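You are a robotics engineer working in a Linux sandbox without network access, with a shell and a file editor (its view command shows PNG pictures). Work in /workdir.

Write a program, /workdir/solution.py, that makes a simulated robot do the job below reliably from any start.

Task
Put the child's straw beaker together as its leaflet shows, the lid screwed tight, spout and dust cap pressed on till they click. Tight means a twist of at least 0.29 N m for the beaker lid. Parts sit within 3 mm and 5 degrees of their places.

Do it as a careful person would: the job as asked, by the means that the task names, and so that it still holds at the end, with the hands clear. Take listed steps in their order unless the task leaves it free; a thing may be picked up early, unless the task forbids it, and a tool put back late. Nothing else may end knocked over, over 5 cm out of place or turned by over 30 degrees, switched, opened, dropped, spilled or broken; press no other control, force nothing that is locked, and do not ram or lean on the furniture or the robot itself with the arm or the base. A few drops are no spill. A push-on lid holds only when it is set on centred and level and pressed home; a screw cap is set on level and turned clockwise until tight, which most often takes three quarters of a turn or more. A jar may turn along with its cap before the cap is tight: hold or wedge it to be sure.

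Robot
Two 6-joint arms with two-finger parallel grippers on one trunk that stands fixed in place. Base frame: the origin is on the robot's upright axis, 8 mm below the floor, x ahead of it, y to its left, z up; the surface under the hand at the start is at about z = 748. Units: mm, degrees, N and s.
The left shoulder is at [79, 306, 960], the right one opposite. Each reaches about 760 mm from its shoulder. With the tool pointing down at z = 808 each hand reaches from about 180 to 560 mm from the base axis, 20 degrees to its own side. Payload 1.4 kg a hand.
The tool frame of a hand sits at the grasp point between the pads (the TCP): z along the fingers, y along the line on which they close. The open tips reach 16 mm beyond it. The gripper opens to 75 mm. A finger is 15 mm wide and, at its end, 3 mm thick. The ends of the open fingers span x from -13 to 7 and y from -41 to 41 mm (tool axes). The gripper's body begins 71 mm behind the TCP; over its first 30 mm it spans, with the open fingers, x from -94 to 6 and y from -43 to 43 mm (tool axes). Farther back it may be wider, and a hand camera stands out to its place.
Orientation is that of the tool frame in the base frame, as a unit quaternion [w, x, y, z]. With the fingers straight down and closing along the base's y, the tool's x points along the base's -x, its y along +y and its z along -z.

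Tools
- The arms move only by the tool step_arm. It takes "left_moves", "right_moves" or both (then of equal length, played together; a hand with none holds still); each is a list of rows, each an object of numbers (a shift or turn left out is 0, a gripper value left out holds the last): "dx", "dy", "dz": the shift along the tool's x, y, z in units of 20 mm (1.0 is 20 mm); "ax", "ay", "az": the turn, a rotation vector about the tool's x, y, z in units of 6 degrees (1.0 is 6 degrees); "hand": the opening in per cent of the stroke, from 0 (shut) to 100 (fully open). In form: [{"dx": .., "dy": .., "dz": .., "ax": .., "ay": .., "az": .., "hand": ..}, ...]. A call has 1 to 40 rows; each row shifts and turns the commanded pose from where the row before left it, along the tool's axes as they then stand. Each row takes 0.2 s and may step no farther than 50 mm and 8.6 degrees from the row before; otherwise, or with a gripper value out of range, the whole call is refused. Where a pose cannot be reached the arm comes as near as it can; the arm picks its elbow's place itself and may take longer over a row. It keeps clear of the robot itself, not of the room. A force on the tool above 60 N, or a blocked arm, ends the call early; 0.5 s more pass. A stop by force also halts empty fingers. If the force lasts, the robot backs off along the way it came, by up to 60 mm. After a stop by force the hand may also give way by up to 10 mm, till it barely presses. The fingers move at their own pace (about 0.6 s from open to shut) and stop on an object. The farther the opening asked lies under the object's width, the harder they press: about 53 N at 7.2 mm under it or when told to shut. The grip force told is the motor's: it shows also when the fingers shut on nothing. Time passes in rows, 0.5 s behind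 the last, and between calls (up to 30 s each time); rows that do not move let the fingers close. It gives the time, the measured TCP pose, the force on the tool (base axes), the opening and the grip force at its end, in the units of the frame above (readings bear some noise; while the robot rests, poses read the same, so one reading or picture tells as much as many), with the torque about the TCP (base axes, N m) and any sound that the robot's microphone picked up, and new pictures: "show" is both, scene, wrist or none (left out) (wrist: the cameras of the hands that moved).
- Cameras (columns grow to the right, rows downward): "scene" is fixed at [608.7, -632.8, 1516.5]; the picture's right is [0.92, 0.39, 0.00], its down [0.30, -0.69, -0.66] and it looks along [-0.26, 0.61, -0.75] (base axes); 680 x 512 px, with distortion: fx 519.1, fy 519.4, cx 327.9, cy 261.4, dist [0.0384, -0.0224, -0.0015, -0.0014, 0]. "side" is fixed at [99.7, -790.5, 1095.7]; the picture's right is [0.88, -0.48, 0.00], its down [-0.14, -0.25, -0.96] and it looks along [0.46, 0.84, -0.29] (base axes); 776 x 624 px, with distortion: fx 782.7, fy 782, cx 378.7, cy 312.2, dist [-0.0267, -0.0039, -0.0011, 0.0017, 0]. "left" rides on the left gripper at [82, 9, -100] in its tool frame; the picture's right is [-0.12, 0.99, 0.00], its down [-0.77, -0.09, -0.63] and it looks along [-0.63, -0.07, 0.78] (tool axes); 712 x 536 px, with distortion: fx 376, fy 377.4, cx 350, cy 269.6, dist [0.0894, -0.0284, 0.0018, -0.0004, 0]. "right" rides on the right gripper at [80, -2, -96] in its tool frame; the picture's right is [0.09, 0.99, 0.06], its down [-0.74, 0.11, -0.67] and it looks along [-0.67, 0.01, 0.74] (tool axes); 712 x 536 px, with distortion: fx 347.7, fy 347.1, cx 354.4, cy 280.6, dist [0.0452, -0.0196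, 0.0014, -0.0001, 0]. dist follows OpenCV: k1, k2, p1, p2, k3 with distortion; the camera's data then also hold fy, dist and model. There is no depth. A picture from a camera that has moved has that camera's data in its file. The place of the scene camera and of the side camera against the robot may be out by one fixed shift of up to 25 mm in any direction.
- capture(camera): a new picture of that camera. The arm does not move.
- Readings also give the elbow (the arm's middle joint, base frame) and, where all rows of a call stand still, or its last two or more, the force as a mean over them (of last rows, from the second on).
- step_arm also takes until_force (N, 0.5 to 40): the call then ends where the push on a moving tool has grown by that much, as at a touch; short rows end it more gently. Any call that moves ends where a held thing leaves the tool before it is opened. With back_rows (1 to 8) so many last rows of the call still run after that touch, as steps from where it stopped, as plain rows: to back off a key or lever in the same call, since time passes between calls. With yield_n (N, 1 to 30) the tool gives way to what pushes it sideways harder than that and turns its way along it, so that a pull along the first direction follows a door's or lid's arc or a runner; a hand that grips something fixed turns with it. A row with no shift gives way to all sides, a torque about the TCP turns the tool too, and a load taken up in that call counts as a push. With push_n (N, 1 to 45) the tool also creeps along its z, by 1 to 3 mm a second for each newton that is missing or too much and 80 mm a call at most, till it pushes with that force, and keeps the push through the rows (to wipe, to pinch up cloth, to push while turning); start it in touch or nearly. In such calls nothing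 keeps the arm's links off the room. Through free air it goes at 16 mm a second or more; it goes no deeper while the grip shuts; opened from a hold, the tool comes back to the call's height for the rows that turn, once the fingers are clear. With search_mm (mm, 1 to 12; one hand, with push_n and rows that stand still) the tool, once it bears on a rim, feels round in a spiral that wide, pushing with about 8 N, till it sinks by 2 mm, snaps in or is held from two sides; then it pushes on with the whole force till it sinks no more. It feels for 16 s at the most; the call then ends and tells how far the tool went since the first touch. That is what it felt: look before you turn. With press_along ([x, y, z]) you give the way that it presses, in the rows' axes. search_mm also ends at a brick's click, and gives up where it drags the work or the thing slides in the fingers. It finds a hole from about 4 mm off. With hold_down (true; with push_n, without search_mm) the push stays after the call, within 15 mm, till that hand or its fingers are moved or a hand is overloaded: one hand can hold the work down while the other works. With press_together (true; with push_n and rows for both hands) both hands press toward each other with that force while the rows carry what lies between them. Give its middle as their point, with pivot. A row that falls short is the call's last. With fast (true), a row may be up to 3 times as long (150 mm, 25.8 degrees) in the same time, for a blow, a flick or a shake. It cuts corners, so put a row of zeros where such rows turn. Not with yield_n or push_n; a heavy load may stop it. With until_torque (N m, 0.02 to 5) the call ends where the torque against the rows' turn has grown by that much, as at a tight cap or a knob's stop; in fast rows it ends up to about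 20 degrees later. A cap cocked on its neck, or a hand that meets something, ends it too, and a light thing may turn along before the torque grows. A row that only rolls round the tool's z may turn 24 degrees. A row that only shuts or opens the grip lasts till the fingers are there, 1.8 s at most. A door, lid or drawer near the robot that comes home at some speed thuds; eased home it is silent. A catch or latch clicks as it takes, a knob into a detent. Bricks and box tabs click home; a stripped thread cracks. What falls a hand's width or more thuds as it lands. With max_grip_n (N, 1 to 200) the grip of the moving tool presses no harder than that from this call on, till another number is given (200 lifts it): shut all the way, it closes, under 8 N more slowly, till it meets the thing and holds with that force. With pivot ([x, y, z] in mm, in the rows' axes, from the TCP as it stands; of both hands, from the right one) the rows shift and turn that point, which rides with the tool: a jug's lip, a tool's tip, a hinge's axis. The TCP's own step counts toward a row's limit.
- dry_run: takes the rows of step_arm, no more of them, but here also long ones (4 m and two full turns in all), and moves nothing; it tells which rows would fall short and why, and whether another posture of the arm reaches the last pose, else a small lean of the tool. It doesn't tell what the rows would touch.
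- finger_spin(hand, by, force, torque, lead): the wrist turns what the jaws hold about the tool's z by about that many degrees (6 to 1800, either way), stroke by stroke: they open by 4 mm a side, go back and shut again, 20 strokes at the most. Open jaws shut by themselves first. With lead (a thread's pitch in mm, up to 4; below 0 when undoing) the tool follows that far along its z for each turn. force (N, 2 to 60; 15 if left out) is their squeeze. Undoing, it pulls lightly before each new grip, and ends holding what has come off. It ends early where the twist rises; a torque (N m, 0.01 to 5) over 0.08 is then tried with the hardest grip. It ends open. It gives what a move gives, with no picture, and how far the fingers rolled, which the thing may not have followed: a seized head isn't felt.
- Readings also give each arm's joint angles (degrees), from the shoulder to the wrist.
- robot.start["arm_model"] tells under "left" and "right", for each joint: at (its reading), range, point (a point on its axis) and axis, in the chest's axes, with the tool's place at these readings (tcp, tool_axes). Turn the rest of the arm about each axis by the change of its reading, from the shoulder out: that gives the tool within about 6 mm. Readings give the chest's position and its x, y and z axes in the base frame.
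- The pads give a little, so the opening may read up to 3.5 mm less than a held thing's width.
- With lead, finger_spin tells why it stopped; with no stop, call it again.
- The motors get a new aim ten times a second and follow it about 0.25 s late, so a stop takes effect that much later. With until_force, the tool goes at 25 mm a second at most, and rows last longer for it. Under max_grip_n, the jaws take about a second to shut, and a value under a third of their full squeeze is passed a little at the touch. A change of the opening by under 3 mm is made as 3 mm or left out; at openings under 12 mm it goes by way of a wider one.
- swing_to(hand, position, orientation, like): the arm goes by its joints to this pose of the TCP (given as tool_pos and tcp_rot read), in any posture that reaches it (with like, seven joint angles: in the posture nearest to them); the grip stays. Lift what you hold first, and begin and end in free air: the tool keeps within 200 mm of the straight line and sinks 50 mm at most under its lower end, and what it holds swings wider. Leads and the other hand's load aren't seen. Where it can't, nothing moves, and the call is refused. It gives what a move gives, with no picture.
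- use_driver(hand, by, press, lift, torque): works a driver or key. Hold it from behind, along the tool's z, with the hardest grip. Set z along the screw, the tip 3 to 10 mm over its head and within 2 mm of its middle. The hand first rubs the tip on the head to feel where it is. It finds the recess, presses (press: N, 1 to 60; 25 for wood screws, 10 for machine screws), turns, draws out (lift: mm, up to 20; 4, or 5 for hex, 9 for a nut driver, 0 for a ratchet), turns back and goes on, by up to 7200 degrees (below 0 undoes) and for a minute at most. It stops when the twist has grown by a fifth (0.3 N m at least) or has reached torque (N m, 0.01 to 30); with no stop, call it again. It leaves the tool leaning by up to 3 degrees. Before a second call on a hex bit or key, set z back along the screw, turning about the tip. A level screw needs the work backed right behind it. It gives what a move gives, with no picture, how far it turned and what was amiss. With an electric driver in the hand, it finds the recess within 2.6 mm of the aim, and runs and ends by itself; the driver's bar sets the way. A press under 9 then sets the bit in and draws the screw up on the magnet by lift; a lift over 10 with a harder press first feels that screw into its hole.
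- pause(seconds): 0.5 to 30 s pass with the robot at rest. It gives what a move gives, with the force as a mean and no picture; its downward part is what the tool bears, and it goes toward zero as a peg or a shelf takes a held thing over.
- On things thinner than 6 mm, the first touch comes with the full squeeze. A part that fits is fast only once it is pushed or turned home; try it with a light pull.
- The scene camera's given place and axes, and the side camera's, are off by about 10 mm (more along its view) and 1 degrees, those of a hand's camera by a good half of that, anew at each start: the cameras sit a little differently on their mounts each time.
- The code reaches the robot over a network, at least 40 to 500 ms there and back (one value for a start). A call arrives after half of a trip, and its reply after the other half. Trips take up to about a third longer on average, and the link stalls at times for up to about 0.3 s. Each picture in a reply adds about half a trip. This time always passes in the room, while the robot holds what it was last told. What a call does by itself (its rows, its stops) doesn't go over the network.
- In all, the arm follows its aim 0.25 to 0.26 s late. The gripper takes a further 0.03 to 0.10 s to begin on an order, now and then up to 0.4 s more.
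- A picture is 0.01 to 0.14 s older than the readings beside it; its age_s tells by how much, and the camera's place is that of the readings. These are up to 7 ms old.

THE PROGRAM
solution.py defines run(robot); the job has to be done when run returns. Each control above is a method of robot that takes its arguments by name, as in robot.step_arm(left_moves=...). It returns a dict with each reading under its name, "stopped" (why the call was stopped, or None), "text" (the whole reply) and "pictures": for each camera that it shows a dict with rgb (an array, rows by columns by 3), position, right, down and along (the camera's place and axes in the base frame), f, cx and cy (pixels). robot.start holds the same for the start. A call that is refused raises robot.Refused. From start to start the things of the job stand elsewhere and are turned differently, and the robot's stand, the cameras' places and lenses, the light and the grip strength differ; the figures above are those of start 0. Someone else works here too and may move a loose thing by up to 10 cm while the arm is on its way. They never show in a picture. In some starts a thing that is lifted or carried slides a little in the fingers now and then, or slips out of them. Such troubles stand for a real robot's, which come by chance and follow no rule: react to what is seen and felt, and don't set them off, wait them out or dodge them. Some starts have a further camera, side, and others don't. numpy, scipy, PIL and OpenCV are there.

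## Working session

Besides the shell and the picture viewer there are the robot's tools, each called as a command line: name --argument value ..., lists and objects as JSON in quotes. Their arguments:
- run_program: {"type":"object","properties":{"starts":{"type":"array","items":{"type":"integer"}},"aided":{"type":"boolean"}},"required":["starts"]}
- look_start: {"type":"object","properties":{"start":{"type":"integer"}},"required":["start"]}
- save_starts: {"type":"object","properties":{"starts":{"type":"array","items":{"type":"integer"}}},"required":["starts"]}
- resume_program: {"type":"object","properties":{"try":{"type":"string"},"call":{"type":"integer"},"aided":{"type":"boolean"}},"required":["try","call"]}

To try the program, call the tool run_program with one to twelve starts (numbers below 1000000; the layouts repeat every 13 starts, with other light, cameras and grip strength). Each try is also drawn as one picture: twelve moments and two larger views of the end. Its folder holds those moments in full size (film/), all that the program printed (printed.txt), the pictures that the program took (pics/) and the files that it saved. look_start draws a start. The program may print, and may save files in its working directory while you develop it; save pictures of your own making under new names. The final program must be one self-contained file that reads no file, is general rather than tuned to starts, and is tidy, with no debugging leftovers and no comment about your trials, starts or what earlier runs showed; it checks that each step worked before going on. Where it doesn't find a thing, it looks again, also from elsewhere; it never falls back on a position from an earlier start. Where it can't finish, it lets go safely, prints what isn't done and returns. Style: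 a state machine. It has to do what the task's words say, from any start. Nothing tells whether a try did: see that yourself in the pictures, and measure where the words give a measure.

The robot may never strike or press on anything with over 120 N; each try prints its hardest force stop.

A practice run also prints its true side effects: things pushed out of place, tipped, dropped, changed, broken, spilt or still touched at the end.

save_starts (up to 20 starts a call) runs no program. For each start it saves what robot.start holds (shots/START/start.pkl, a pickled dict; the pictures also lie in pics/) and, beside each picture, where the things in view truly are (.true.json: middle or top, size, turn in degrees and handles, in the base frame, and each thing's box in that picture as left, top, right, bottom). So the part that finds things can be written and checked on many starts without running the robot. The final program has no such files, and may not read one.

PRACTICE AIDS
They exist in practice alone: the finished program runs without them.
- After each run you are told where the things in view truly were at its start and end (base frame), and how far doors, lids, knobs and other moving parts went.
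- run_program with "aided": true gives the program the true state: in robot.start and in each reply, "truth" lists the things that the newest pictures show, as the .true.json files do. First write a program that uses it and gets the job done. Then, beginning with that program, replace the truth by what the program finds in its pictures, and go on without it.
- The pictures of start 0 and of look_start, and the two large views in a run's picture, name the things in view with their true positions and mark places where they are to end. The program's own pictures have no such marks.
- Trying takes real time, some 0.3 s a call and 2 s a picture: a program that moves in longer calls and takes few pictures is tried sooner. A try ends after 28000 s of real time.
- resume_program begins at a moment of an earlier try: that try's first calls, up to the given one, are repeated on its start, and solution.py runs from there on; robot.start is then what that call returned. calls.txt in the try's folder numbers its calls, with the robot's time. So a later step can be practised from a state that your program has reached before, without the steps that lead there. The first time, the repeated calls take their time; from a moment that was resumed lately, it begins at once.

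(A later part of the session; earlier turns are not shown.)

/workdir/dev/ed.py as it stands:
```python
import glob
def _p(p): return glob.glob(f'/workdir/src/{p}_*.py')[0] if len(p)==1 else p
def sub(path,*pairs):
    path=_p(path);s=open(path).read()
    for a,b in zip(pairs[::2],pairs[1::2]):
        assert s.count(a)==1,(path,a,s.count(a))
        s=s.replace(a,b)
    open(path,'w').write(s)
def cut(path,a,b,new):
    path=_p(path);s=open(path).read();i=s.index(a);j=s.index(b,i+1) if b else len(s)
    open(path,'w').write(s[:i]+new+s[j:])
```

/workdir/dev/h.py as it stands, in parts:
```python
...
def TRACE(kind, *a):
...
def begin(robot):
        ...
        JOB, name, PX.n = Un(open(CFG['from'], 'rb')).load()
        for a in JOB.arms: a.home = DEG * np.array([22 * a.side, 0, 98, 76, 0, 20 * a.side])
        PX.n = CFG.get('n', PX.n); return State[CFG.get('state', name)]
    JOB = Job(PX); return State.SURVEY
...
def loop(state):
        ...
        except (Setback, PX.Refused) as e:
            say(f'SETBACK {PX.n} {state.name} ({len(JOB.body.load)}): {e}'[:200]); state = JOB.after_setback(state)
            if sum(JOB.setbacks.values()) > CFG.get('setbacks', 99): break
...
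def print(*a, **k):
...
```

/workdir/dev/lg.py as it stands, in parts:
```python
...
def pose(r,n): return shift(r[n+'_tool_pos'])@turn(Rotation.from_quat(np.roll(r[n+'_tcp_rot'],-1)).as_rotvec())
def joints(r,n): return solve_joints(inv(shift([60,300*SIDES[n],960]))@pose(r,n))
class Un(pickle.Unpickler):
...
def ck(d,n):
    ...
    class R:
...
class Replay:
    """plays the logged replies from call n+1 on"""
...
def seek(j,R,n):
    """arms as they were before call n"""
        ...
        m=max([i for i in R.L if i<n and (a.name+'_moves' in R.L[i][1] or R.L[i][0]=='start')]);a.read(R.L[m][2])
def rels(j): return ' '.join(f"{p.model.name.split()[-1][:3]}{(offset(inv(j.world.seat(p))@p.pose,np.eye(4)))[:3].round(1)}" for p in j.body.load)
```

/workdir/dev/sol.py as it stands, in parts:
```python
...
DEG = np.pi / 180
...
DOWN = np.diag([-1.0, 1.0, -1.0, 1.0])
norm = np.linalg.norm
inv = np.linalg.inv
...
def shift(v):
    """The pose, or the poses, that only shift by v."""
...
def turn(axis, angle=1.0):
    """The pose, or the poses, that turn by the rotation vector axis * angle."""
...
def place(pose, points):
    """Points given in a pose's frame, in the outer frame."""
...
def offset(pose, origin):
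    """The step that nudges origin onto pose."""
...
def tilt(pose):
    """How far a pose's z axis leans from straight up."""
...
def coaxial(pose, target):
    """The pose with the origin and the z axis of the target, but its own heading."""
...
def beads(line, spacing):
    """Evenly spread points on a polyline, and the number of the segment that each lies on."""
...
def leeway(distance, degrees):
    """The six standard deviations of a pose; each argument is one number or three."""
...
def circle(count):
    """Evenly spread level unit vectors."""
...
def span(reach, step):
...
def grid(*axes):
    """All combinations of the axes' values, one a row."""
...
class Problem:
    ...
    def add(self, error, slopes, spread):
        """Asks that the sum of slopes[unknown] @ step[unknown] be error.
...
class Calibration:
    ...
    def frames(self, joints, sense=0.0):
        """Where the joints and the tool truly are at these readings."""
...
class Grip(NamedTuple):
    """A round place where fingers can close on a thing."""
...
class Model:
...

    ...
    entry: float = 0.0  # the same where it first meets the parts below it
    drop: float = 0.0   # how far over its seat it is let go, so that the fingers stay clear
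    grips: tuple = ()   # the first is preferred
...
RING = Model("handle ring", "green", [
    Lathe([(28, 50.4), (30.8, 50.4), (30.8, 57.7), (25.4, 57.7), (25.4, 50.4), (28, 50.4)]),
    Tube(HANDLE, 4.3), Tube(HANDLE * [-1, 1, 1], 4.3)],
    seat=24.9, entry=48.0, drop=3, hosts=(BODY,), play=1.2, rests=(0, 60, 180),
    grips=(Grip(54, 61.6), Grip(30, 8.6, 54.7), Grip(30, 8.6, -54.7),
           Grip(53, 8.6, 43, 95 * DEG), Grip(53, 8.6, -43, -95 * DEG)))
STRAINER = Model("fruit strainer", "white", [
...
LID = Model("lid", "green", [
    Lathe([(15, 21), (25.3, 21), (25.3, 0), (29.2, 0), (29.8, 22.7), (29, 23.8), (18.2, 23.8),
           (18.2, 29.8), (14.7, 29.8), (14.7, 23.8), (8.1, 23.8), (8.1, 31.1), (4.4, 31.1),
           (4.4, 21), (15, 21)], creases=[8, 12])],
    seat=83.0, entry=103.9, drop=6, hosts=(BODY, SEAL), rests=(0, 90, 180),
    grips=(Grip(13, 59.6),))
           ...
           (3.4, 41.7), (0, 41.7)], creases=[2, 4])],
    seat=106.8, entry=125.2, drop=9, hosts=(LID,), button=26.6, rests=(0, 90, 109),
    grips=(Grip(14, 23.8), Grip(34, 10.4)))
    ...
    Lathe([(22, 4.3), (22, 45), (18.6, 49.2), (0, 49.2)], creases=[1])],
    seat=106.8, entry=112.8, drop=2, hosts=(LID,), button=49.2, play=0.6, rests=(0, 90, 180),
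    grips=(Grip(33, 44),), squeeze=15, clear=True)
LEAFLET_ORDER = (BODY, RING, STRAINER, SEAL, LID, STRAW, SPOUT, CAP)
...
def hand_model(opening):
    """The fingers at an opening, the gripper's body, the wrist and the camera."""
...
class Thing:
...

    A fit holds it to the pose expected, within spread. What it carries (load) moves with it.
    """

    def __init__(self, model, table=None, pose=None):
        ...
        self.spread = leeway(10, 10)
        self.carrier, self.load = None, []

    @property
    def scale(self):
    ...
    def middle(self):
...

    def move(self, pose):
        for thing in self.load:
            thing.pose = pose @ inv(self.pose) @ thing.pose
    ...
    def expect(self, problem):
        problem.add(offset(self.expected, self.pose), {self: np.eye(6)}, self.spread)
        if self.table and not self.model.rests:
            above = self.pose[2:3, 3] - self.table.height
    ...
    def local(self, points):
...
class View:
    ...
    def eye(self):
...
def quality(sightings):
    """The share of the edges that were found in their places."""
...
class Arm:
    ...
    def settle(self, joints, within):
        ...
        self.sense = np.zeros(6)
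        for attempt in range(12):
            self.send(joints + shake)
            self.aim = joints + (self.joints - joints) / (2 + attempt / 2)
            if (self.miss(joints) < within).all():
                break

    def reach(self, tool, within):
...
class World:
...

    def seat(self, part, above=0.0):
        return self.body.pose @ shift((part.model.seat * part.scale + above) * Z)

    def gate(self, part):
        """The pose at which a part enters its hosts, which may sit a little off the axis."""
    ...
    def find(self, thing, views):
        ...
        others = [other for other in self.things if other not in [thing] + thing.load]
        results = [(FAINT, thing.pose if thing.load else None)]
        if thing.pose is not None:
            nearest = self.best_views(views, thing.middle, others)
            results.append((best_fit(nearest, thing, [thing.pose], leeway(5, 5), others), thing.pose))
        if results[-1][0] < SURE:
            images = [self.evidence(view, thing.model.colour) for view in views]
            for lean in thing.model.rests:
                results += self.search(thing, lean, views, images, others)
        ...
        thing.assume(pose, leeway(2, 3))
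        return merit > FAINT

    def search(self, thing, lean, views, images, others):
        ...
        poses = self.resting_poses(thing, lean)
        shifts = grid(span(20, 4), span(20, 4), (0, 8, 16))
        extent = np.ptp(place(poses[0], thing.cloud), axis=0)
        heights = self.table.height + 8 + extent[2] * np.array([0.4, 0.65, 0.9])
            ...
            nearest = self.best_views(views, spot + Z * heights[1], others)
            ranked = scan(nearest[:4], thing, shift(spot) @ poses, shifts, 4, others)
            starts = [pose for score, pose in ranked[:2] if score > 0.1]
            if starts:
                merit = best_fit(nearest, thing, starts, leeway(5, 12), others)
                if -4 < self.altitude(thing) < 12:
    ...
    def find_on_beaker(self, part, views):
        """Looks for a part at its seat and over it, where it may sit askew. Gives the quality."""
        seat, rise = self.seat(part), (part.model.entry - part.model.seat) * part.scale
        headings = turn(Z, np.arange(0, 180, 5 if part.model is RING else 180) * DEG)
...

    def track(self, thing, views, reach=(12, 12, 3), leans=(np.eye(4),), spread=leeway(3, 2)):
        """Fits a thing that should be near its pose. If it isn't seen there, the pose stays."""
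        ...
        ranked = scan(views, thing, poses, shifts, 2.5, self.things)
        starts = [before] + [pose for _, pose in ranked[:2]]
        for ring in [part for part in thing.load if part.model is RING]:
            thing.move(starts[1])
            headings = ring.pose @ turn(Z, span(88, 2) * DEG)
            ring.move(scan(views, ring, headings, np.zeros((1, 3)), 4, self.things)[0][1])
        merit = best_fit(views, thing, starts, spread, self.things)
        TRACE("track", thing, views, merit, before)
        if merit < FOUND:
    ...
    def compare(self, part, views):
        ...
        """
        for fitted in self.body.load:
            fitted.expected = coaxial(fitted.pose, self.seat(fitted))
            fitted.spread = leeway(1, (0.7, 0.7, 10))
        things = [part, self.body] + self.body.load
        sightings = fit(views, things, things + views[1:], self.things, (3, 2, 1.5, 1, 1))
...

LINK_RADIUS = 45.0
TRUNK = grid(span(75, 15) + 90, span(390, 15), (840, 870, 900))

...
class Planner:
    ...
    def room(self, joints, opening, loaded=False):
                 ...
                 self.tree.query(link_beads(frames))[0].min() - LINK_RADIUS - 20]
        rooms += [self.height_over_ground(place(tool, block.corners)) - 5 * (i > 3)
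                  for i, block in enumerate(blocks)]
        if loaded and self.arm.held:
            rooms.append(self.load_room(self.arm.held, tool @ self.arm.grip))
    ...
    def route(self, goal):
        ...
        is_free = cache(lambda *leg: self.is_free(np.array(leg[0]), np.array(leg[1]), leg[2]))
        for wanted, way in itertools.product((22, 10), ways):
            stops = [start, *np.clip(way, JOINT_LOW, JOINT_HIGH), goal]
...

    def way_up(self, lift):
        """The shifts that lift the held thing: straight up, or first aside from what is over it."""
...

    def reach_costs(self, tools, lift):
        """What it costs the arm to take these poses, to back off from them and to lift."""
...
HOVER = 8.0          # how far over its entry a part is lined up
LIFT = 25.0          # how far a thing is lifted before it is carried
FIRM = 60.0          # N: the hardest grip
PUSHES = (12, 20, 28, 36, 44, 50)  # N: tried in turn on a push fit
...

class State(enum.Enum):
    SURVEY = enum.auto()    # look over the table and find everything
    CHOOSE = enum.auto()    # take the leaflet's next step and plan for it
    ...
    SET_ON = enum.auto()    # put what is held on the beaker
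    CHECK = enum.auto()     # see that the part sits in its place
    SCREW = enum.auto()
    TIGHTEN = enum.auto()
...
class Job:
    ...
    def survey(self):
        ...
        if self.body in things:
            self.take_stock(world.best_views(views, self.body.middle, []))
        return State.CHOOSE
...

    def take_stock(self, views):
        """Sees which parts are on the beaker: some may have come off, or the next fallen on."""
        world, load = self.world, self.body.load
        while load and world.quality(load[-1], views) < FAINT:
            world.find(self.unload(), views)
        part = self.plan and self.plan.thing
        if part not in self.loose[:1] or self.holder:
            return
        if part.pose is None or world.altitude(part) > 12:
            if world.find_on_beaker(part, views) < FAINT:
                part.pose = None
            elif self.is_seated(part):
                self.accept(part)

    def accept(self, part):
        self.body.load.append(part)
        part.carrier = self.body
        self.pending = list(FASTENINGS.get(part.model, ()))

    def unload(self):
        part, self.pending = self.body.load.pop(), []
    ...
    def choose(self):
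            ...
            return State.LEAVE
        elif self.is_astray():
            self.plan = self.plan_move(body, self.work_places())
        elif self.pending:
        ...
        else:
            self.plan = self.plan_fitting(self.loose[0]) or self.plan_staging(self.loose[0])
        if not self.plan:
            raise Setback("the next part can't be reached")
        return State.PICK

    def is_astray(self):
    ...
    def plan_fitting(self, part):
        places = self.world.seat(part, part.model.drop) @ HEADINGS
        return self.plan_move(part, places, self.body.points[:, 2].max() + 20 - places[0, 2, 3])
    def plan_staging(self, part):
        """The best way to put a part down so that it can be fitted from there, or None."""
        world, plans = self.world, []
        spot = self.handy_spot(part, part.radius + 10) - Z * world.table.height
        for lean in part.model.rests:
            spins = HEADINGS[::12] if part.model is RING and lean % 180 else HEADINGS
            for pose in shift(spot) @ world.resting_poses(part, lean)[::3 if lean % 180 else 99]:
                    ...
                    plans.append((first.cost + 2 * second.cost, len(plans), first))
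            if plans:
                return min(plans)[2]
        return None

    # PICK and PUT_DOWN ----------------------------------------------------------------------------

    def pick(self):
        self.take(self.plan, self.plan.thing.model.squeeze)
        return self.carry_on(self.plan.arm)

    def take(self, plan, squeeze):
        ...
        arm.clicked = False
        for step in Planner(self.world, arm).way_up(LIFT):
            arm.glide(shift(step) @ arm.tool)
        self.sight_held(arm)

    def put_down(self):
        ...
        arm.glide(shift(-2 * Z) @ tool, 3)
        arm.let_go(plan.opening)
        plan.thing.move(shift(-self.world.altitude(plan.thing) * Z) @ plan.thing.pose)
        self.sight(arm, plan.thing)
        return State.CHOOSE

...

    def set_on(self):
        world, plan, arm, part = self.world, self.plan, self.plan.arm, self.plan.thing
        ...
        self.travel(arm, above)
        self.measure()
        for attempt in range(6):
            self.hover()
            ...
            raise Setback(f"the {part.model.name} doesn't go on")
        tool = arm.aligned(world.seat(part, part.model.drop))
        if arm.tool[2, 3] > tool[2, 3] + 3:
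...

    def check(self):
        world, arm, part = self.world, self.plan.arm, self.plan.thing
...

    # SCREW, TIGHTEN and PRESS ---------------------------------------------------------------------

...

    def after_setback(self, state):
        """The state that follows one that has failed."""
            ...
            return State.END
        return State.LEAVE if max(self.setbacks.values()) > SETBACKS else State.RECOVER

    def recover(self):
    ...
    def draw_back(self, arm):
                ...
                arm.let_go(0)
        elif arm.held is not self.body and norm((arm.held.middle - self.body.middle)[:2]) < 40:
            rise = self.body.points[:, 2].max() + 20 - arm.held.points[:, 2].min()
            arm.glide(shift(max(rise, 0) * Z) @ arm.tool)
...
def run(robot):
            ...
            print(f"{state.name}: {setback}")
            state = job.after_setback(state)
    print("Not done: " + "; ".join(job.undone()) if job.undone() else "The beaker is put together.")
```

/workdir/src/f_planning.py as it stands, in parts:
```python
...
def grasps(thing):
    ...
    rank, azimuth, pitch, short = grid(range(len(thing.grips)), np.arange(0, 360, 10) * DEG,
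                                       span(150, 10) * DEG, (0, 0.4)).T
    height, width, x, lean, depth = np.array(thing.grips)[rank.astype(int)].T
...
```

```bash
cd /workdir/dev && cat > x.py <<'E'
from ed import *
sub('b','''    drop: float = 0.0 ''','''    proud: float = 0.0  # how far over its seat it rests until it is made fast
    drop: float = 0.0 ''',
'''    grips=(Grip(54, 61.6), Grip(30, 8.6, 54.7), Grip(30, 8.6, -54.7),
           Grip(53, 8.6, 43, 95 * DEG), Grip(53, 8.6, -43, -95 * DEG)))''','''    grips=(Grip(54, 61.6), *[Grip(height, 8.6, side * x, side * lean, depth=13)
                             for height, x, lean in ((30, 54.7, 0), (53, 43, 95 * DEG))
                             for side in (1, -1)]))''',
'entry=103.9, drop=6,','entry=103.9, proud=5.3, drop=6,','entry=125.2, drop=9,','entry=125.2, proud=1.6, drop=9,',
'''    seat=106.8, entry=112.8, drop=2, hosts=(LID,), button=49.2, play=0.6, rests=(0, 90, 180),
    grips=(Grip(33, 44),), squeeze=15, clear=True)''','''    seat=106.8, entry=112.8, proud=2, drop=2, hosts=(LID,), button=49.2, play=0.6,
    rests=(0, 90, 180), grips=(Grip(33, 44),), squeeze=15, clear=True)''',
'''    A fit holds it to the pose expected, within spread. What it carries (load) moves with it.
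''','''    A fit holds it to the pose expected, or to its seat on its carrier, within spread. What it
    carries (load) moves with it.
''','''        self.carrier, self.load = None, []
''','''        self.carrier, self.load = None, []
        self.clicked = False
''','''    def move(self, pose):
''','''    def seat_on(self, beaker, above=0.0):
        return beaker.pose @ shift((self.model.seat * self.scale + above) * Z)

    def move(self, pose):
''','''        problem.add(offset(self.expected, self.pose), {self: np.eye(6)}, self.spread)
''','''        expected = coaxial(self.pose, self.seat_on(self.carrier)) if self.carrier else self.expected
        problem.add(offset(expected, self.pose), {self: np.eye(6)}, self.spread)
''')
sub('d','''        for attempt in range(12):
''','''        for attempt in range(20):
''','''            if (self.miss(joints) < within).all():
                break
''','''            if (self.miss(joints) / max(1, attempt / 8) < within).all():
                break
''')
sub('e','''    def seat(self, part, above=0.0):
        return self.body.pose @ shift((part.model.seat * part.scale + above) * Z)

''','''    def is_on_beaker(self, part):
        """Whether a part is on the beaker or over it, however it may sit."""
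        return (part is not self.body and part.pose is not None
                and norm(self.body.local(part.middle)[:2]) < 25
                and self.body.local(part.middle)[2] > 30)

''','''        seat, rise = self.seat(part), (part''','''        seat, rise = part.seat_on(self.body), (part''',
'''        for fitted in self.body.load:
            fitted.expected = coaxial(fitted.pose, self.seat(fitted))
            fitted.spread = leeway(1, (0.7, 0.7, 10))
''','','''            results.append((best_fit(nearest, thing, [thing.pose], leeway(5, 5), others), thing.pose))
''','''            results.append((self.refit(thing, nearest, [thing.pose], leeway(5, 5)), thing.pose))
''','''shifts, 4, others)
            starts''','''shifts, 4, others + thing.load)
            starts''','''merit = best_fit(nearest, thing, starts, leeway(5, 12), others)''','''merit = self.refit(thing, nearest, starts, leeway(5, 12))''',
'''        starts = [before] + [pose for _, pose in ranked[:2]]
        for ring in [part for part in thing.load if part.model is RING]:
            thing.move(starts[1])
            headings = ring.pose @ turn(Z, span(88, 2) * DEG)
            ring.move(scan(views, ring, headings, np.zeros((1, 3)), 4, self.things)[0][1])
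        merit = best_fit(views, thing, starts, spread, self.things)
''','''        merit = self.refit(thing, views, [pose for _, pose in ranked[:2]] + [before], spread)
''','''    def track(self, thing,''','''    def refit(self, thing, views, starts, spread):
        """Fits a thing from these poses, the likeliest first; a ring on it may have turned."""
        thing.move(starts[0])
        for ring in [part for part in thing.load if part.model is RING]:
            headings = ring.pose @ turn(Z, span(88, 2) * DEG)
            ring.move(scan(views, ring, headings, np.zeros((1, 3)), 4, self.things)[0][1])
        return best_fit(views, thing, starts, spread, self.things)

    def track(self, thing,''')
sub('f','''        rooms += [self.height_over_ground(place(tool, block.corners)) - 5 * (i > 3)
                  for i, block in enumerate(blocks)]
''','''        rooms += [self.height_over_ground(place(tool, block.corners)) + allowance
                  for block, allowance in zip(blocks, (3, 3, 0, 0, -5, -5, -5))]
''','itertools.product((22, 10), ways)','itertools.product((22, 10, 2), ways)')
cut('f','    def way_up(','    def reach_costs','''    def way_aside(self):
        """The shift, mostly none, that takes the held thing from under what is over it."""
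        points = self.arm.held.points[::3]
        tree = cKDTree(self.things[self.things[:, 2] > points[:, 2].min() + 8])

        def merit(aside):
            way = beads([0 * Z, aside, aside + 60 * Z], 4.0)[0]
            gaps = tree.query(points + way[:, None], distance_upper_bound=5)[0].min(1)
            return -np.square(5 - gaps.clip(0, 5)).sum() - norm(aside) / 2

        return max([0 * Z, *(20 * circle(12) + 4 * Z)], key=merit)

    def way_up(self):
        """The shift that lifts the held thing clear of what is round it, as far as the arm can."""
        lifts = np.arange(LIFT, 150, 15)
        postures = self.calibration.joints(shift(np.outer(lifts, Z)) @ self.arm.tool)
        rooms = [min(self.room(joints, self.arm.opening, True), 18) for joints in postures]
        return Z * lifts[np.argmax(rooms - lifts / 20 - 100 * (joint_margin(postures) < 0))]

''')
sub('f','''LINK_RADIUS = 45.0
''','''LIFT = 25.0  # how far a thing is lifted at least, before it is carried
LINK_RADIUS = 45.0
''')
sub('g','''LIFT = 25.0          # how far a thing is lifted before it is carried
''','','''    CHECK = enum.auto()     # see that the part sits in its place
''','''    INSPECT = enum.auto()   # bring the cameras to a part that is found on the beaker
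    CHECK = enum.auto()     # see that the part sits in its place
    REFIT = enum.auto()     # plan to take it again if it doesn't
''')
cut('g','    def take_stock(','    def unload(','''    def take_stock(self, views):
        """Sees which parts are on the beaker: some may have come off, or the next fallen on."""
        world, load = self.world, self.body.load
        nearest = world.best_views(views, self.body.middle, [])
        while load and world.quality(load[-1], nearest) < 0.6 * FAINT:
            world.find(self.unload(), views)
        for part in self.loose[:1]:
            if part.pose is None and world.find_on_beaker(part, nearest) < FAINT:
                part.pose = None

    def accept(self, part):
        self.body.load.append(part)
        part.carrier = self.body
        part.spread = leeway((1, 1, 0.5 + part.model.proud), (0.7, 0.7, 10))
        self.pending = list(FASTENINGS.get(part.model, ()))

''')
sub('g','''self.take_stock(world.best_views(views, self.body.middle, []))''','''self.take_stock(views)''',
'''        elif self.is_astray():
''','''        elif not self.pending and self.world.is_on_beaker(self.loose[0]):
            return State.INSPECT
        elif self.is_astray():
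''','''self.world.seat(part, part.model.drop) @ HEADINGS''','''part.seat_on(self.body, part.model.drop) @ HEADINGS''',
'''self.plan_fitting(self.loose[0]) or self.plan_staging(self.loose[0])''','''self.plan_fitting(self.loose[0]) or self.plan_staging(self.loose[0])''',
'''            if plans:
                return min(plans)[2]
        return None
''','''            if plans:
                return min(plans)[2]
        for lean, height in itertools.product(range(0, 181, 20), (0, 20)):
            poses = shift(spot + height * Z) @ world.resting_poses(part, lean)[::2]
            if plan := self.plan_move(part, np.vstack(poses[:, None] @ HEADINGS[::2])):
                return plan
        return None
''','''        """The best way to put a part down so that it can be fitted from there, or None."""
''','''        """The best way to put a part down so that it can be fitted from there, or None.

        Failing that, it is put down as nearly upright as can be, and left to settle.
        """
''','''        for step in Planner(self.world, arm).way_up(LIFT):
            arm.glide(shift(step) @ arm.tool)
''','''        planner = Planner(self.world, arm)
        if not self.world.is_on_beaker(thing) and (aside := planner.way_aside()).any():
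            arm.glide(shift(aside) @ arm.tool)
        arm.glide(shift(planner.way_up()) @ arm.tool)
''')
cut('g','    def set_on(','        self.measure()\n        for attempt','''    def watch(self, arm, part):
        """Takes a camera to where it sees a part go on, across the other camera's sight."""
        body, other = self.body, self.world.partner(arm)
        sight = (other.tool @ other.calibration.mount)[:3, 3] - body.middle
        heights = np.linspace(50, max(130, part.model.entry + 50), 5)
        mouth = place(body.pose, grid(span(25, 25), span(25, 25), heights))
        self.travel(arm, Planner(self.world, arm).lookout(mouth, [part, body] + body.load, sight))

    def set_on(self):
        plan, arm, part = self.plan, self.plan.arm, self.plan.thing
        self.travel(arm, arm.calibration.joints(shift(plan.lift * Z) @ plan.place @ inv(arm.grip)))
        self.watch(self.world.partner(arm), part)
''')
sub('g','''arm.aligned(world.seat(part, part.model.drop))''','''arm.aligned(part.seat_on(self.body, part.model.drop))''',
'''        arm.let_go(plan.opening)
        return State.CHECK
''','''        arm.let_go(plan.opening)
        part.clicked = arm.clicked
        return State.CHECK
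''')
cut('g','    def check(','    # SCREW, TIGHTEN','''    def inspect(self):
        for arm in self.arms:
            self.watch(arm, self.loose[0])
        return State.CHECK

    def check(self):
        world, part = self.world, self.loose[0]
        views = sorted([world.view(arm.name) for arm in self.arms],
                       key=lambda view: norm(view.eye - self.body.middle))
        world.track(self.body, views[:1], (12, 12, 6))
        world.align(views[1])
        world.find_on_beaker(part, views)
        if min(world.compare(part, views)) < FAINT:
            part.pose = None
            raise Setback(f"the {part.model.name} isn't seen on the beaker")
        if not self.is_seated(part, part.model.proud):
            raise Askew(f"the {part.model.name} doesn't sit in its place")
        self.accept(part)
        return State.CHOOSE

    def refit(self):
        self.plan = self.plan_fitting(self.loose[0]) or self.plan_staging(self.loose[0])
        return State.PICK

    def is_seated(self, part, proud=0.0):
        """Whether a part is on the axis, level and as far down as it should be."""
        relative, point = inv(part.seat_on(self.body)) @ part.pose, part.grips[0].height * Z
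        error = place(relative, point[None])[0] - point
        TRACE("seated", error, relative[:2, 2] / DEG)
        return norm(error[:2]) < 2.8 and error[2] < proud + 2.2 and tilt(relative) < 4.5 * DEG

    def is_home(self, arm, part):
        """Looks at a part that has been screwed or pressed on; gives whether it is right down."""
        view = self.sight(arm, self.body)
        fit([view], [self.body] + self.body.load, [self.body, part], self.world.things)
        TRACE("compare", part, [view], [self.world.quality(part, [view])])
        return self.world.quality(part, [view]) > 0.6 * FAINT and self.is_seated(part)

''')
sub('g','''        if not self.plan:
            raise Setback("the next part can't be reached")
        return State.PICK
''','''        return State.PICK
''','''    def pick(self):
''','''    def pick(self):
        if not self.plan:
            raise Setback("the next part can't be reached")
''','''        elif arm.held is not self.body and norm((arm.held.middle - self.body.middle)[:2]) < 40:
''','''        elif self.world.is_on_beaker(arm.held):
''','''    def after_setback(self, state):''','''    def after_setback(self, state, setback):''',
'''        return State.LEAVE if max(self.setbacks.values()) > SETBACKS else State.RECOVER
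''','''        if max(self.setbacks.values()) > SETBACKS:
            return State.LEAVE
        return State.REFIT if isinstance(setback, Askew) else State.RECOVER
''','job.after_setback(state)','job.after_setback(state, setback)','''class State(enum.Enum):
''','''class Askew(Setback):
    """A part is seen on the beaker, but not in its place."""


class State(enum.Enum):
''')
sub('h.py','JOB.after_setback(state)','JOB.after_setback(state, e)','''        for a in JOB.arms: a.home = DEG * np.array([22 * a.side, 0, 98, 76, 0, 20 * a.side])
''','''        for t in JOB.world.parts: t.__dict__.setdefault('clicked', False)
''')
sub('lg.py','inv(j.world.seat(p))','inv(p.seat_on(j.body))')
E
python3 x.py; cat > x.py <<'E'
from lg import *
np.set_printoptions(precision=1)
def fix(j):
    L=list(j.body.load);j.body.load.clear()
    for p in L: j.accept(p)
d='025_start7';j=ck(d,219);R=Replay(j,d,219);fix(j)
for n in (225,237,244,247,252,255):
    seek(j,R,n-1);r=j.measure();print(n,r,'body',j.body.pose[:3,3],j.body.pose[:2,2]/DEG,'part',j.plan.thing.pose[:2,2]/DEG,rels(j))
sol.TRACE=lambda k,*a:print('  ',k,*([np.round(a[2],2).tolist()] if k in('track','compare') else (a[0].model.name,round(a[1],2),a[2] is not None and a[2][:3,3]) if k=='found' else a),end=';')
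for d,c,N in (('025_start0',286,(302,313,324,334,345)),('025_start3',249,(264,274,284))):
    j=ck(d,c);R=Replay(j,d,c);fix(j)
    for n in N:
        seek(j,R,n)
        try: print(n,j.is_home(j.arms[R.L[n][1]['camera']=='right'],j.body.load[-1]))
        except Setback as e: print(e)
    if d=='025_start0':
        seek(j,R,353);j.setbacks[0]=2;j.survey();print(len(j.body.load),j.world.quality(j.body.load[-1],[]))
d='025_start4';j=ck(d,150);t0=time.time();p=j.plan_staging(j.loose[0]);print(p and (p.cost,p.width,p.place[:3,3],tilt(p.place)/DEG),time.time()-t0)
E
python3 x.py
```

```text
225 [-2.  -5.  28.7] body [358.8  45.5 745.2] [-0.2  0.1] part [-1.3 -1.2] rin[0.7 0.2 0.4] str[-0.4  0.7 -0.1] rin[-0.4  1.7  0.1]
237 [2.8 1.3 8.6] body [359.5  44.9 745. ] [-0.1  0.1] part [-1.   0.4] rin[0.6 0.3 0.4] str[-0.3  0.8 -0.1] rin[-0.3  1.6  0. ]
244 [ 1.4 -0.1  7.2] body [359.9  44.4 745.5] [0.1 0.1] part [-0.7 -1.6] rin[0.7 0.4 0.4] str[-0.3  0.9 -0.1] rin[-0.3  1.5  0. ]
247 [ 2.4 -0.8  8.1] body [358.6  45.5 745.2] [0.1 0.1] part [-1.4  1.2] rin[0.7 0.3 0.4] str[-0.2  0.8 -0.1] rin[-0.3  1.6  0. ]
252 [ 0.1 -0.1  8.1] body [360.8  45.5 745.1] [-0.1  0. ] part [ 0.  -2.4] rin[0.7 0.4 0.4] str[-0.4  0.8 -0.1] rin[-0.3  1.5  0. ]
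255 [5.  0.6 9.4] body [359.6  45.1 745.4] [-0.   0.1] part [-2.8  4.2] rin[0.6 0.3 0.4] str[-0.4  0.8 -0.1] rin[-0.4  1.5  0.1]
   track 0.67;   compare [0.74];   seated [0.1 0.8 3.6] [-0.1  0.3];302 False
   track 0.71;   compare [0.72];   seated [0.3 0.9 2.5] [-0.1  0.5];313 False
   track 0.61;   compare [0.67];   seated [0.7 1.9 1.2] [0.  0.9];324 True
   track 0.64;   compare [0.7];   seated [0.6 0.7 0.1] [0.3 0.3];334 True
   track 0.12;the beaker body isn't seen where it should be
   found beaker body 0.35 [382.7 -61.1 751. ];   found spout 0.82 [ 351.9 -337.4  770.9];   found dust cap 0.6 [ 275.3 -329.   751.5];   found straw 0.75 [ 496.2 -407.7  758.9];Traceback (most recent call last):
  File "/workdir/dev/x.py", line 17, in <module>
    seek(j,R,353);j.setbacks[0]=2;j.survey();print(len(j.body.load),j.world.quality(j.body.load[-1],[]))
                                  ~~~~~~~~^^
  File "/workdir/dev/sol.py", line 1861, in survey
    raise Setback("the beaker isn't found")
sol.Setback: the beaker isn't found
```

```bash
cd /workdir/dev && cat > x.py <<'E'
from lg import *
np.set_printoptions(precision=1)
d='025_start0';j=ck(d,286);R=Replay(j,d,286);w=j.world
V=[]
for n in range(353,407):
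    if R.L[n][0]=='capture': seek(j,R,n);V.append(w.view(R.L[n][1]['camera']))
w.register(V);th=j.body;others=[o for o in w.things if o not in [th]+th.load]
images=[w.evidence(v,'yellow') for v in V]
for lean in (0,):
    poses=w.resting_poses(th,lean);shifts=grid(span(20,4),span(20,4),(0,8,16));extent=np.ptp(place(poses[0],th.cloud),axis=0)
    heights=w.table.height+8+extent[2]*np.array([.4,.65,.9])
    votes=ndimage.gaussian_filter(mosaic(V,images,heights,others),extent[:2].max()/4/MAP_STEP)
    for index,spot in summits(votes,5,3):
        nearest=w.best_views(V,spot+Z*heights[1],others)
        ranked=scan(nearest[:4],th,shift(spot)@poses,shifts,4,others+th.load)
        m=w.refit(th,nearest,[p for s,p in ranked[:2]],leeway(5,12))
        print(lean,spot,round(votes[index],2),[round(s,2) for s,p in ranked[:3]],ranked[0][1][:3,3],round(m,2),th.middle,tilt(th.pose)/DEG,w.altitude(th))
        if votes[index]==votes.max():
            for i,v in enumerate(nearest[:6]): cv2.imwrite(f'/tmp/r{i}.png',draw(v,[th]+th.load,w.things,3,25))
E
python3 x.py && python3 mont.py /workdir/v/a.png 6 260 260 /tmp/r[0-5].png
```

```text
0 [372. -72.   0.] 0.34 [np.float64(0.09)] [384.  -52.  758.8] 0.27 [386.2 -43.7 807. ] 7.369035549256813 5.491253449615442
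0 [372.  16.   0.] 0.18 [np.float64(-0.01)] [380.   -4.  766.8] 0.19 [380.   -6.7 814.9] 1.672920735894043 15.4573546963843
0 [564. 144.   0.] 0.07 [np.float64(-0.06)] [584.  152.  758.8] 0.06 [588.7 149.  807.9] 7.144377656851815 -1.3236575045327754
```

```bash
cd /workdir/dev && python3 - <<'E'
from ed import *
sub('e','''            images = [self.evidence(view, thing.model.colour) for view in views]
''','''            colours = {part.model.colour for part in [thing] + thing.load[:1]}
            images = [sum(self.evidence(view, colour) for colour in colours) for view in views]
''','''        shifts = grid(span(20, 4), span(20, 4), (0, 8, 16))
''','''        shifts = grid(*[span(40 if thing.load else 20, 4)] * 2, (0, 8, 16))
''')
E
cat > x.py <<'E'
from lg import *
np.set_printoptions(precision=1)
sol.TRACE=lambda k,*a:print('  ',k,*([np.round(a[2],2).tolist()] if k in('track','compare') else (a[0].model.name,round(a[1],2),a[2] is not None and a[2][:3,3]) if k=='found' else a),end=';')
for d,c,a,b in (('025_start0',286,353,407),('025_start3',285,377,431),('025_start7',219,266,295)):
    j=ck(d,c);R=Replay(j,d,c);w=j.world;V=[]
    for n in range(a,b):
        if R.L[n][0]=='capture': seek(j,R,n);V.append(w.view(R.L[n][1]['camera']))
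    w.register(V);w.find_all([j.body]+j.loose[1:],V);near=w.best_views(V,j.body.middle,[]);print([round(w.quality(p,near),2) for p in j.body.load])
    if d=='025_start3': p=j.loose[0];p.move(p.seat_on(j.body));print('straw',w.quality(p,near));p.pose=None;w.find(p,V)
d='025_start4';j=ck(d,150);t0=time.time();p=j.plan_staging(j.loose[0]);print(p and (p.cost,p.width,p.place[:3,3],tilt(p.place)/DEG),time.time()-t0)
E
python3 x.py
```

```text
   found beaker body 0.56 [391.3 -33.2 750.3];   found spout 0.82 [ 352.1 -337.1  770.9];   found dust cap 0.6 [ 275.5 -328.8  751.5];[np.float64(0.57), np.float64(0.0), np.float64(0.0), np.float64(0.33)]
   found beaker body 0.65 [385.  -59.6 736.6];   found spout 0.79 [ 614.6 -272.8  747.1];   found dust cap 0.59 [ 580.8 -305.7  743.2];[np.float64(0.63), np.float64(0.0), np.float64(0.0), np.float64(0.49)]
straw 0.43963136613270803
   found straw 0.46 [ 374.4 -655.9  745.7];   found beaker body 0.7 [359.4  43.6 744.9];   found spout 0.85 [ 509.5 -121.2  765.2];   found dust cap 0.67 [ 491.9 -248.9  752.6];   found straw 0.59 [ 565. -187.  753.];[np.float64(0.45), np.float64(0.19), np.float64(0.52)]
None 72.78555750846863
```

```bash
cd /workdir/dev && python3 - <<'E'
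from ed import *
sub('e','''        results = [(FAINT, thing.pose if thing.load else None)]
''','''        results = [(FAINT, thing.pose) if thing.load else (FOUND, None)]
''','''        return merit > FAINT
''','''        return merit > results[0][0]
''')
E
cat > x.py <<'E'
from lg import *
np.set_printoptions(precision=1)
d='025_start4';j=ck(d,150);w=j.world;th=j.loose[0];a=j.arms[0];P=Planner(w,a,[th],j.arms[1].home)
print(th.middle,w.altitude(th),w.leaflet.pose[:3,3],w.ground(th.middle[None]))
local,widths,costs=grasps(th);tools=th.pose@local
q=a.calibration.joints(tools);m=joint_margin(q)/DEG;print((m>1).sum(),[(np.unique(np.nonzero(m>1)[0]//(len(m)//5),return_counts=True))])
c=P.reach_costs(tools,25);I=np.nonzero(np.isfinite(c))[0];print(len(I))
R=np.array([(i//(len(m)//5),c[i],P.room(q[i],widths[i]+14),P.hand_gap(tools[i],widths[i]+14,th.points),tilt(tools[i]@DOWN)/DEG) for i in I])
print(R[np.argsort(-np.minimum(R[:,2],R[:,3]))[:8]])
E
python3 x.py
```

```text
[735.6 138.2 760.6] -0.8038122955499603 [ 819.2 -161.4  740.6] [742.3]
444 [(array([0, 1, 2, 3, 4]), array([ 56,  86,  55, 159,  88]))]
100
[[ 3.  33.4 -5.6 -3.1 61.3]
 [ 3.  33.4 -5.6 -2.2 61.3]
 [ 3.  28.9 -5.6 -2.8 48. ]
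 [ 3.  21.1 -5.6 -2.2 48. ]
 [ 3.  27.9 -5.6 -2.2 55.9]
 [ 3.  27.9 -5.6 -2.2 55.9]
 [ 3.  19.5 -5.6 -2.3 46.1]
 [ 3.  19.5 -5.6 -2.3 46.1]]
```

```bash
cd /workdir/dev && sed -i 's/span(150, 10) \* DEG, (0, 0.4)).T/span(150, 10) * DEG, (0, 0.4, 0.7)).T/' ../src/f_planning.py && cat >> x.py <<'E'
for g in range(5):
    S=R[R[:,0]==g];print(g,len(S),S[np.argsort(-np.minimum(S[:,2],S[:,3]))[:2]].tolist() if len(S) else '')
i=I[np.argsort(-np.minimum(R[:,2],R[:,3]))[0]];fr=a.calibration.frames(q[i]);t=fr[6]
print(P.hand_gap(t,22,P.things),P.hand_gap(t,22,P.robot)-45,P.tree.query(link_beads(fr))[0].min()-65,[round(P.height_over_ground(place(t,b.corners))) for b in hand_model(22).shapes])
for o in w.things: print(o.model.name,round(P.hand_gap(t,22,o.points)),end=';')
E
python3 x.py | cut -c1-250
```

```text
[735.6 138.2 760.6] -0.8038122955499603 [ 819.2 -161.4  740.6] [742.3]
689 [(array([0, 1, 2, 3, 4]), array([ 86, 131,  85, 245, 142]))]
158
[[ 3.  33.4 -5.6 -3.1 61.3]
 [ 3.  33.4 -5.6 -2.2 61.3]
 [ 3.  28.9 -5.6 -2.8 48. ]
 [ 3.  33.4 -5.6 -2.3 61.3]
 [ 3.  21.1 -5.6 -2.2 48. ]
 [ 3.  21.1 -5.6 -2.4 48. ]
 [ 3.  27.9 -5.6 -2.2 55.9]
 [ 3.  27.9 -5.6 -2.2 55.9]]
0 0 
1 0 
2 0 
3 109 [[3.0, 33.39205754936236, -5.637736454576043, -3.130140543171862, 61.262647483671266], [3.0, 33.40136921542861, -5.638777005429802, -2.208180543171867, 61.262647483671266]]
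4 49 [[4.0, 34.05120463619666, -19.128341139713484, -2.7887157720240765, 54.92472512547576], [4.0, 36.16195896739829, -23.021130324574756, -5.091188355273239, 64.29808456303381]]
-5.637736454576043 50.0 7.638924388932594 [30, 12, 43, 13, 15, 47, 0]
drying board 6;straw board 95;leaflet 95;beaker body 95;handle ring -3;fruit strainer -6;sealing ring 88;lid 95;straw 95;spout 95;dust cap 95;
```

```bash
cd /workdir/dev && cat > x.py <<'E'
from lg import *
np.set_printoptions(precision=1)
def show(p):
    if not p: return print(None)
    t=p.thing.pose@p.grasp;print(round(p.cost),'w',round(p.width),'open',round(p.opening),'tip',place(p.grasp,FINGERTIP[None])[0]/p.thing.scale,'y',p.grasp[:3,1],'z',p.grasp[:3,2],'sway',round(np.arcsin(t[2,1])/DEG),(p.arm.calibration.joints(t)/DEG).round(),'lean',round(tilt(p.place)/DEG))
j=ck('025_start4',77);th=j.loose[0];print(th.middle);show(j.plan_fitting(th));j.loose[1].pose=None;show(j.plan_fitting(th))
w=j.world;a=j.arms[0];P=Planner(w,a,[th],j.arms[1].home)
local,widths,costs=grasps(th);tools=th.pose@local;q=a.calibration.joints(tools)
c=P.reach_costs(tools,25);I=np.nonzero(np.isfinite(c))[0]
R=np.array([(i//(len(c)//5),c[i],P.room(q[i],min(75,widths[i]+14)),P.hand_gap(tools[i],min(75,widths[i]+14),th.points),tilt(tools[i]@DOWN)/DEG,np.arcsin(tools[i][2,1])/DEG) for i in I])
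for g in range(5):
    S=R[R[:,0]==g];print(g,len(S),S[np.argsort(-np.minimum(S[:,2],S[:,3]))[:3]].round().tolist() if len(S) else '')
j=ck('025_start4',150);th=j.loose[0];j.loose[1].pose=None;show(j.plan_staging(th))
E
python3 x.py | cut -c1-250
```

```text
[713.8 142.4 776.6]
105 w 8 open 34 tip [44.5 -8.8 42.3] y [-0.1  0.8 -0.6] z [ 0.1 -0.6 -0.8] sway -40 [ -8.  71.  46.  23.   6. -95.] lean 0
100 w 58 open 68 tip [-2.  -3.4 50.7] y [ 0.9 -0.5  0. ] z [-0.4 -0.7 -0.6] sway 0 [ -9.  77.  32.  25. -21.  18.] lean 0
0 41 [[0.0, 31.0, 2.0, 2.0, 60.0, -0.0], [0.0, 24.0, 1.0, 4.0, 50.0, -0.0], [0.0, 22.0, 1.0, 4.0, 50.0, -0.0]]
1 17 [[1.0, 23.0, 2.0, -0.0, 50.0, -0.0], [1.0, 32.0, 0.0, -2.0, 50.0, -0.0], [1.0, 21.0, -1.0, -2.0, 50.0, -0.0]]
2 13 [[2.0, 21.0, -2.0, -2.0, 50.0, -0.0], [2.0, 21.0, -2.0, -3.0, 50.0, -0.0], [2.0, 21.0, -0.0, -4.0, 50.0, -0.0]]
3 251 [[3.0, 25.0, 24.0, 4.0, 52.0, 40.0], [3.0, 31.0, 22.0, 4.0, 58.0, 40.0], [3.0, 31.0, 24.0, 4.0, 58.0, 40.0]]
4 257 [[4.0, 19.0, 1.0, 3.0, 45.0, 40.0], [4.0, 17.0, 2.0, 1.0, 43.0, -40.0], [4.0, 15.0, 1.0, 3.0, 40.0, 40.0]]
None
```

```bash
cd /workdir && wc -l src/*.py dev/*.py
```

```text
   313 src/a_geometry.py
   384 src/b_shapes.py
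   278 src/c_vision.py
   181 src/d_arm.py
   348 src/e_world.py
   244 src/f_planning.py
   587 src/g_job.py
    23 dev/a1.py
    12 dev/a2.py
    19 dev/a3.py
    19 dev/a4.py
    16 dev/a5.py
    46 dev/a6.py
    26 dev/a7.py
    52 dev/a8.py
    24 dev/a9.py
    55 dev/ba.py
     5 dev/build.py
    24 dev/col.py
     5 dev/conv.py
    24 dev/crops.py
    42 dev/e1.py
    69 dev/e2.py
    29 dev/e3.py
    24 dev/e4.py
    11 dev/ed.py
   206 dev/eng.py
    10 dev/exp.py
    22 dev/f1.py
    19 dev/f2.py
    78 dev/h.py
    34 dev/kin.py
    52 dev/lg.py
    13 dev/lst.py
    15 dev/mont.py
    15 dev/old.py
    20 dev/pl.py
     7 dev/plot.py
  2335 dev/sol.py
    33 dev/sv.py
    16 dev/t.py
    13 dev/x.py
  5748 total
```

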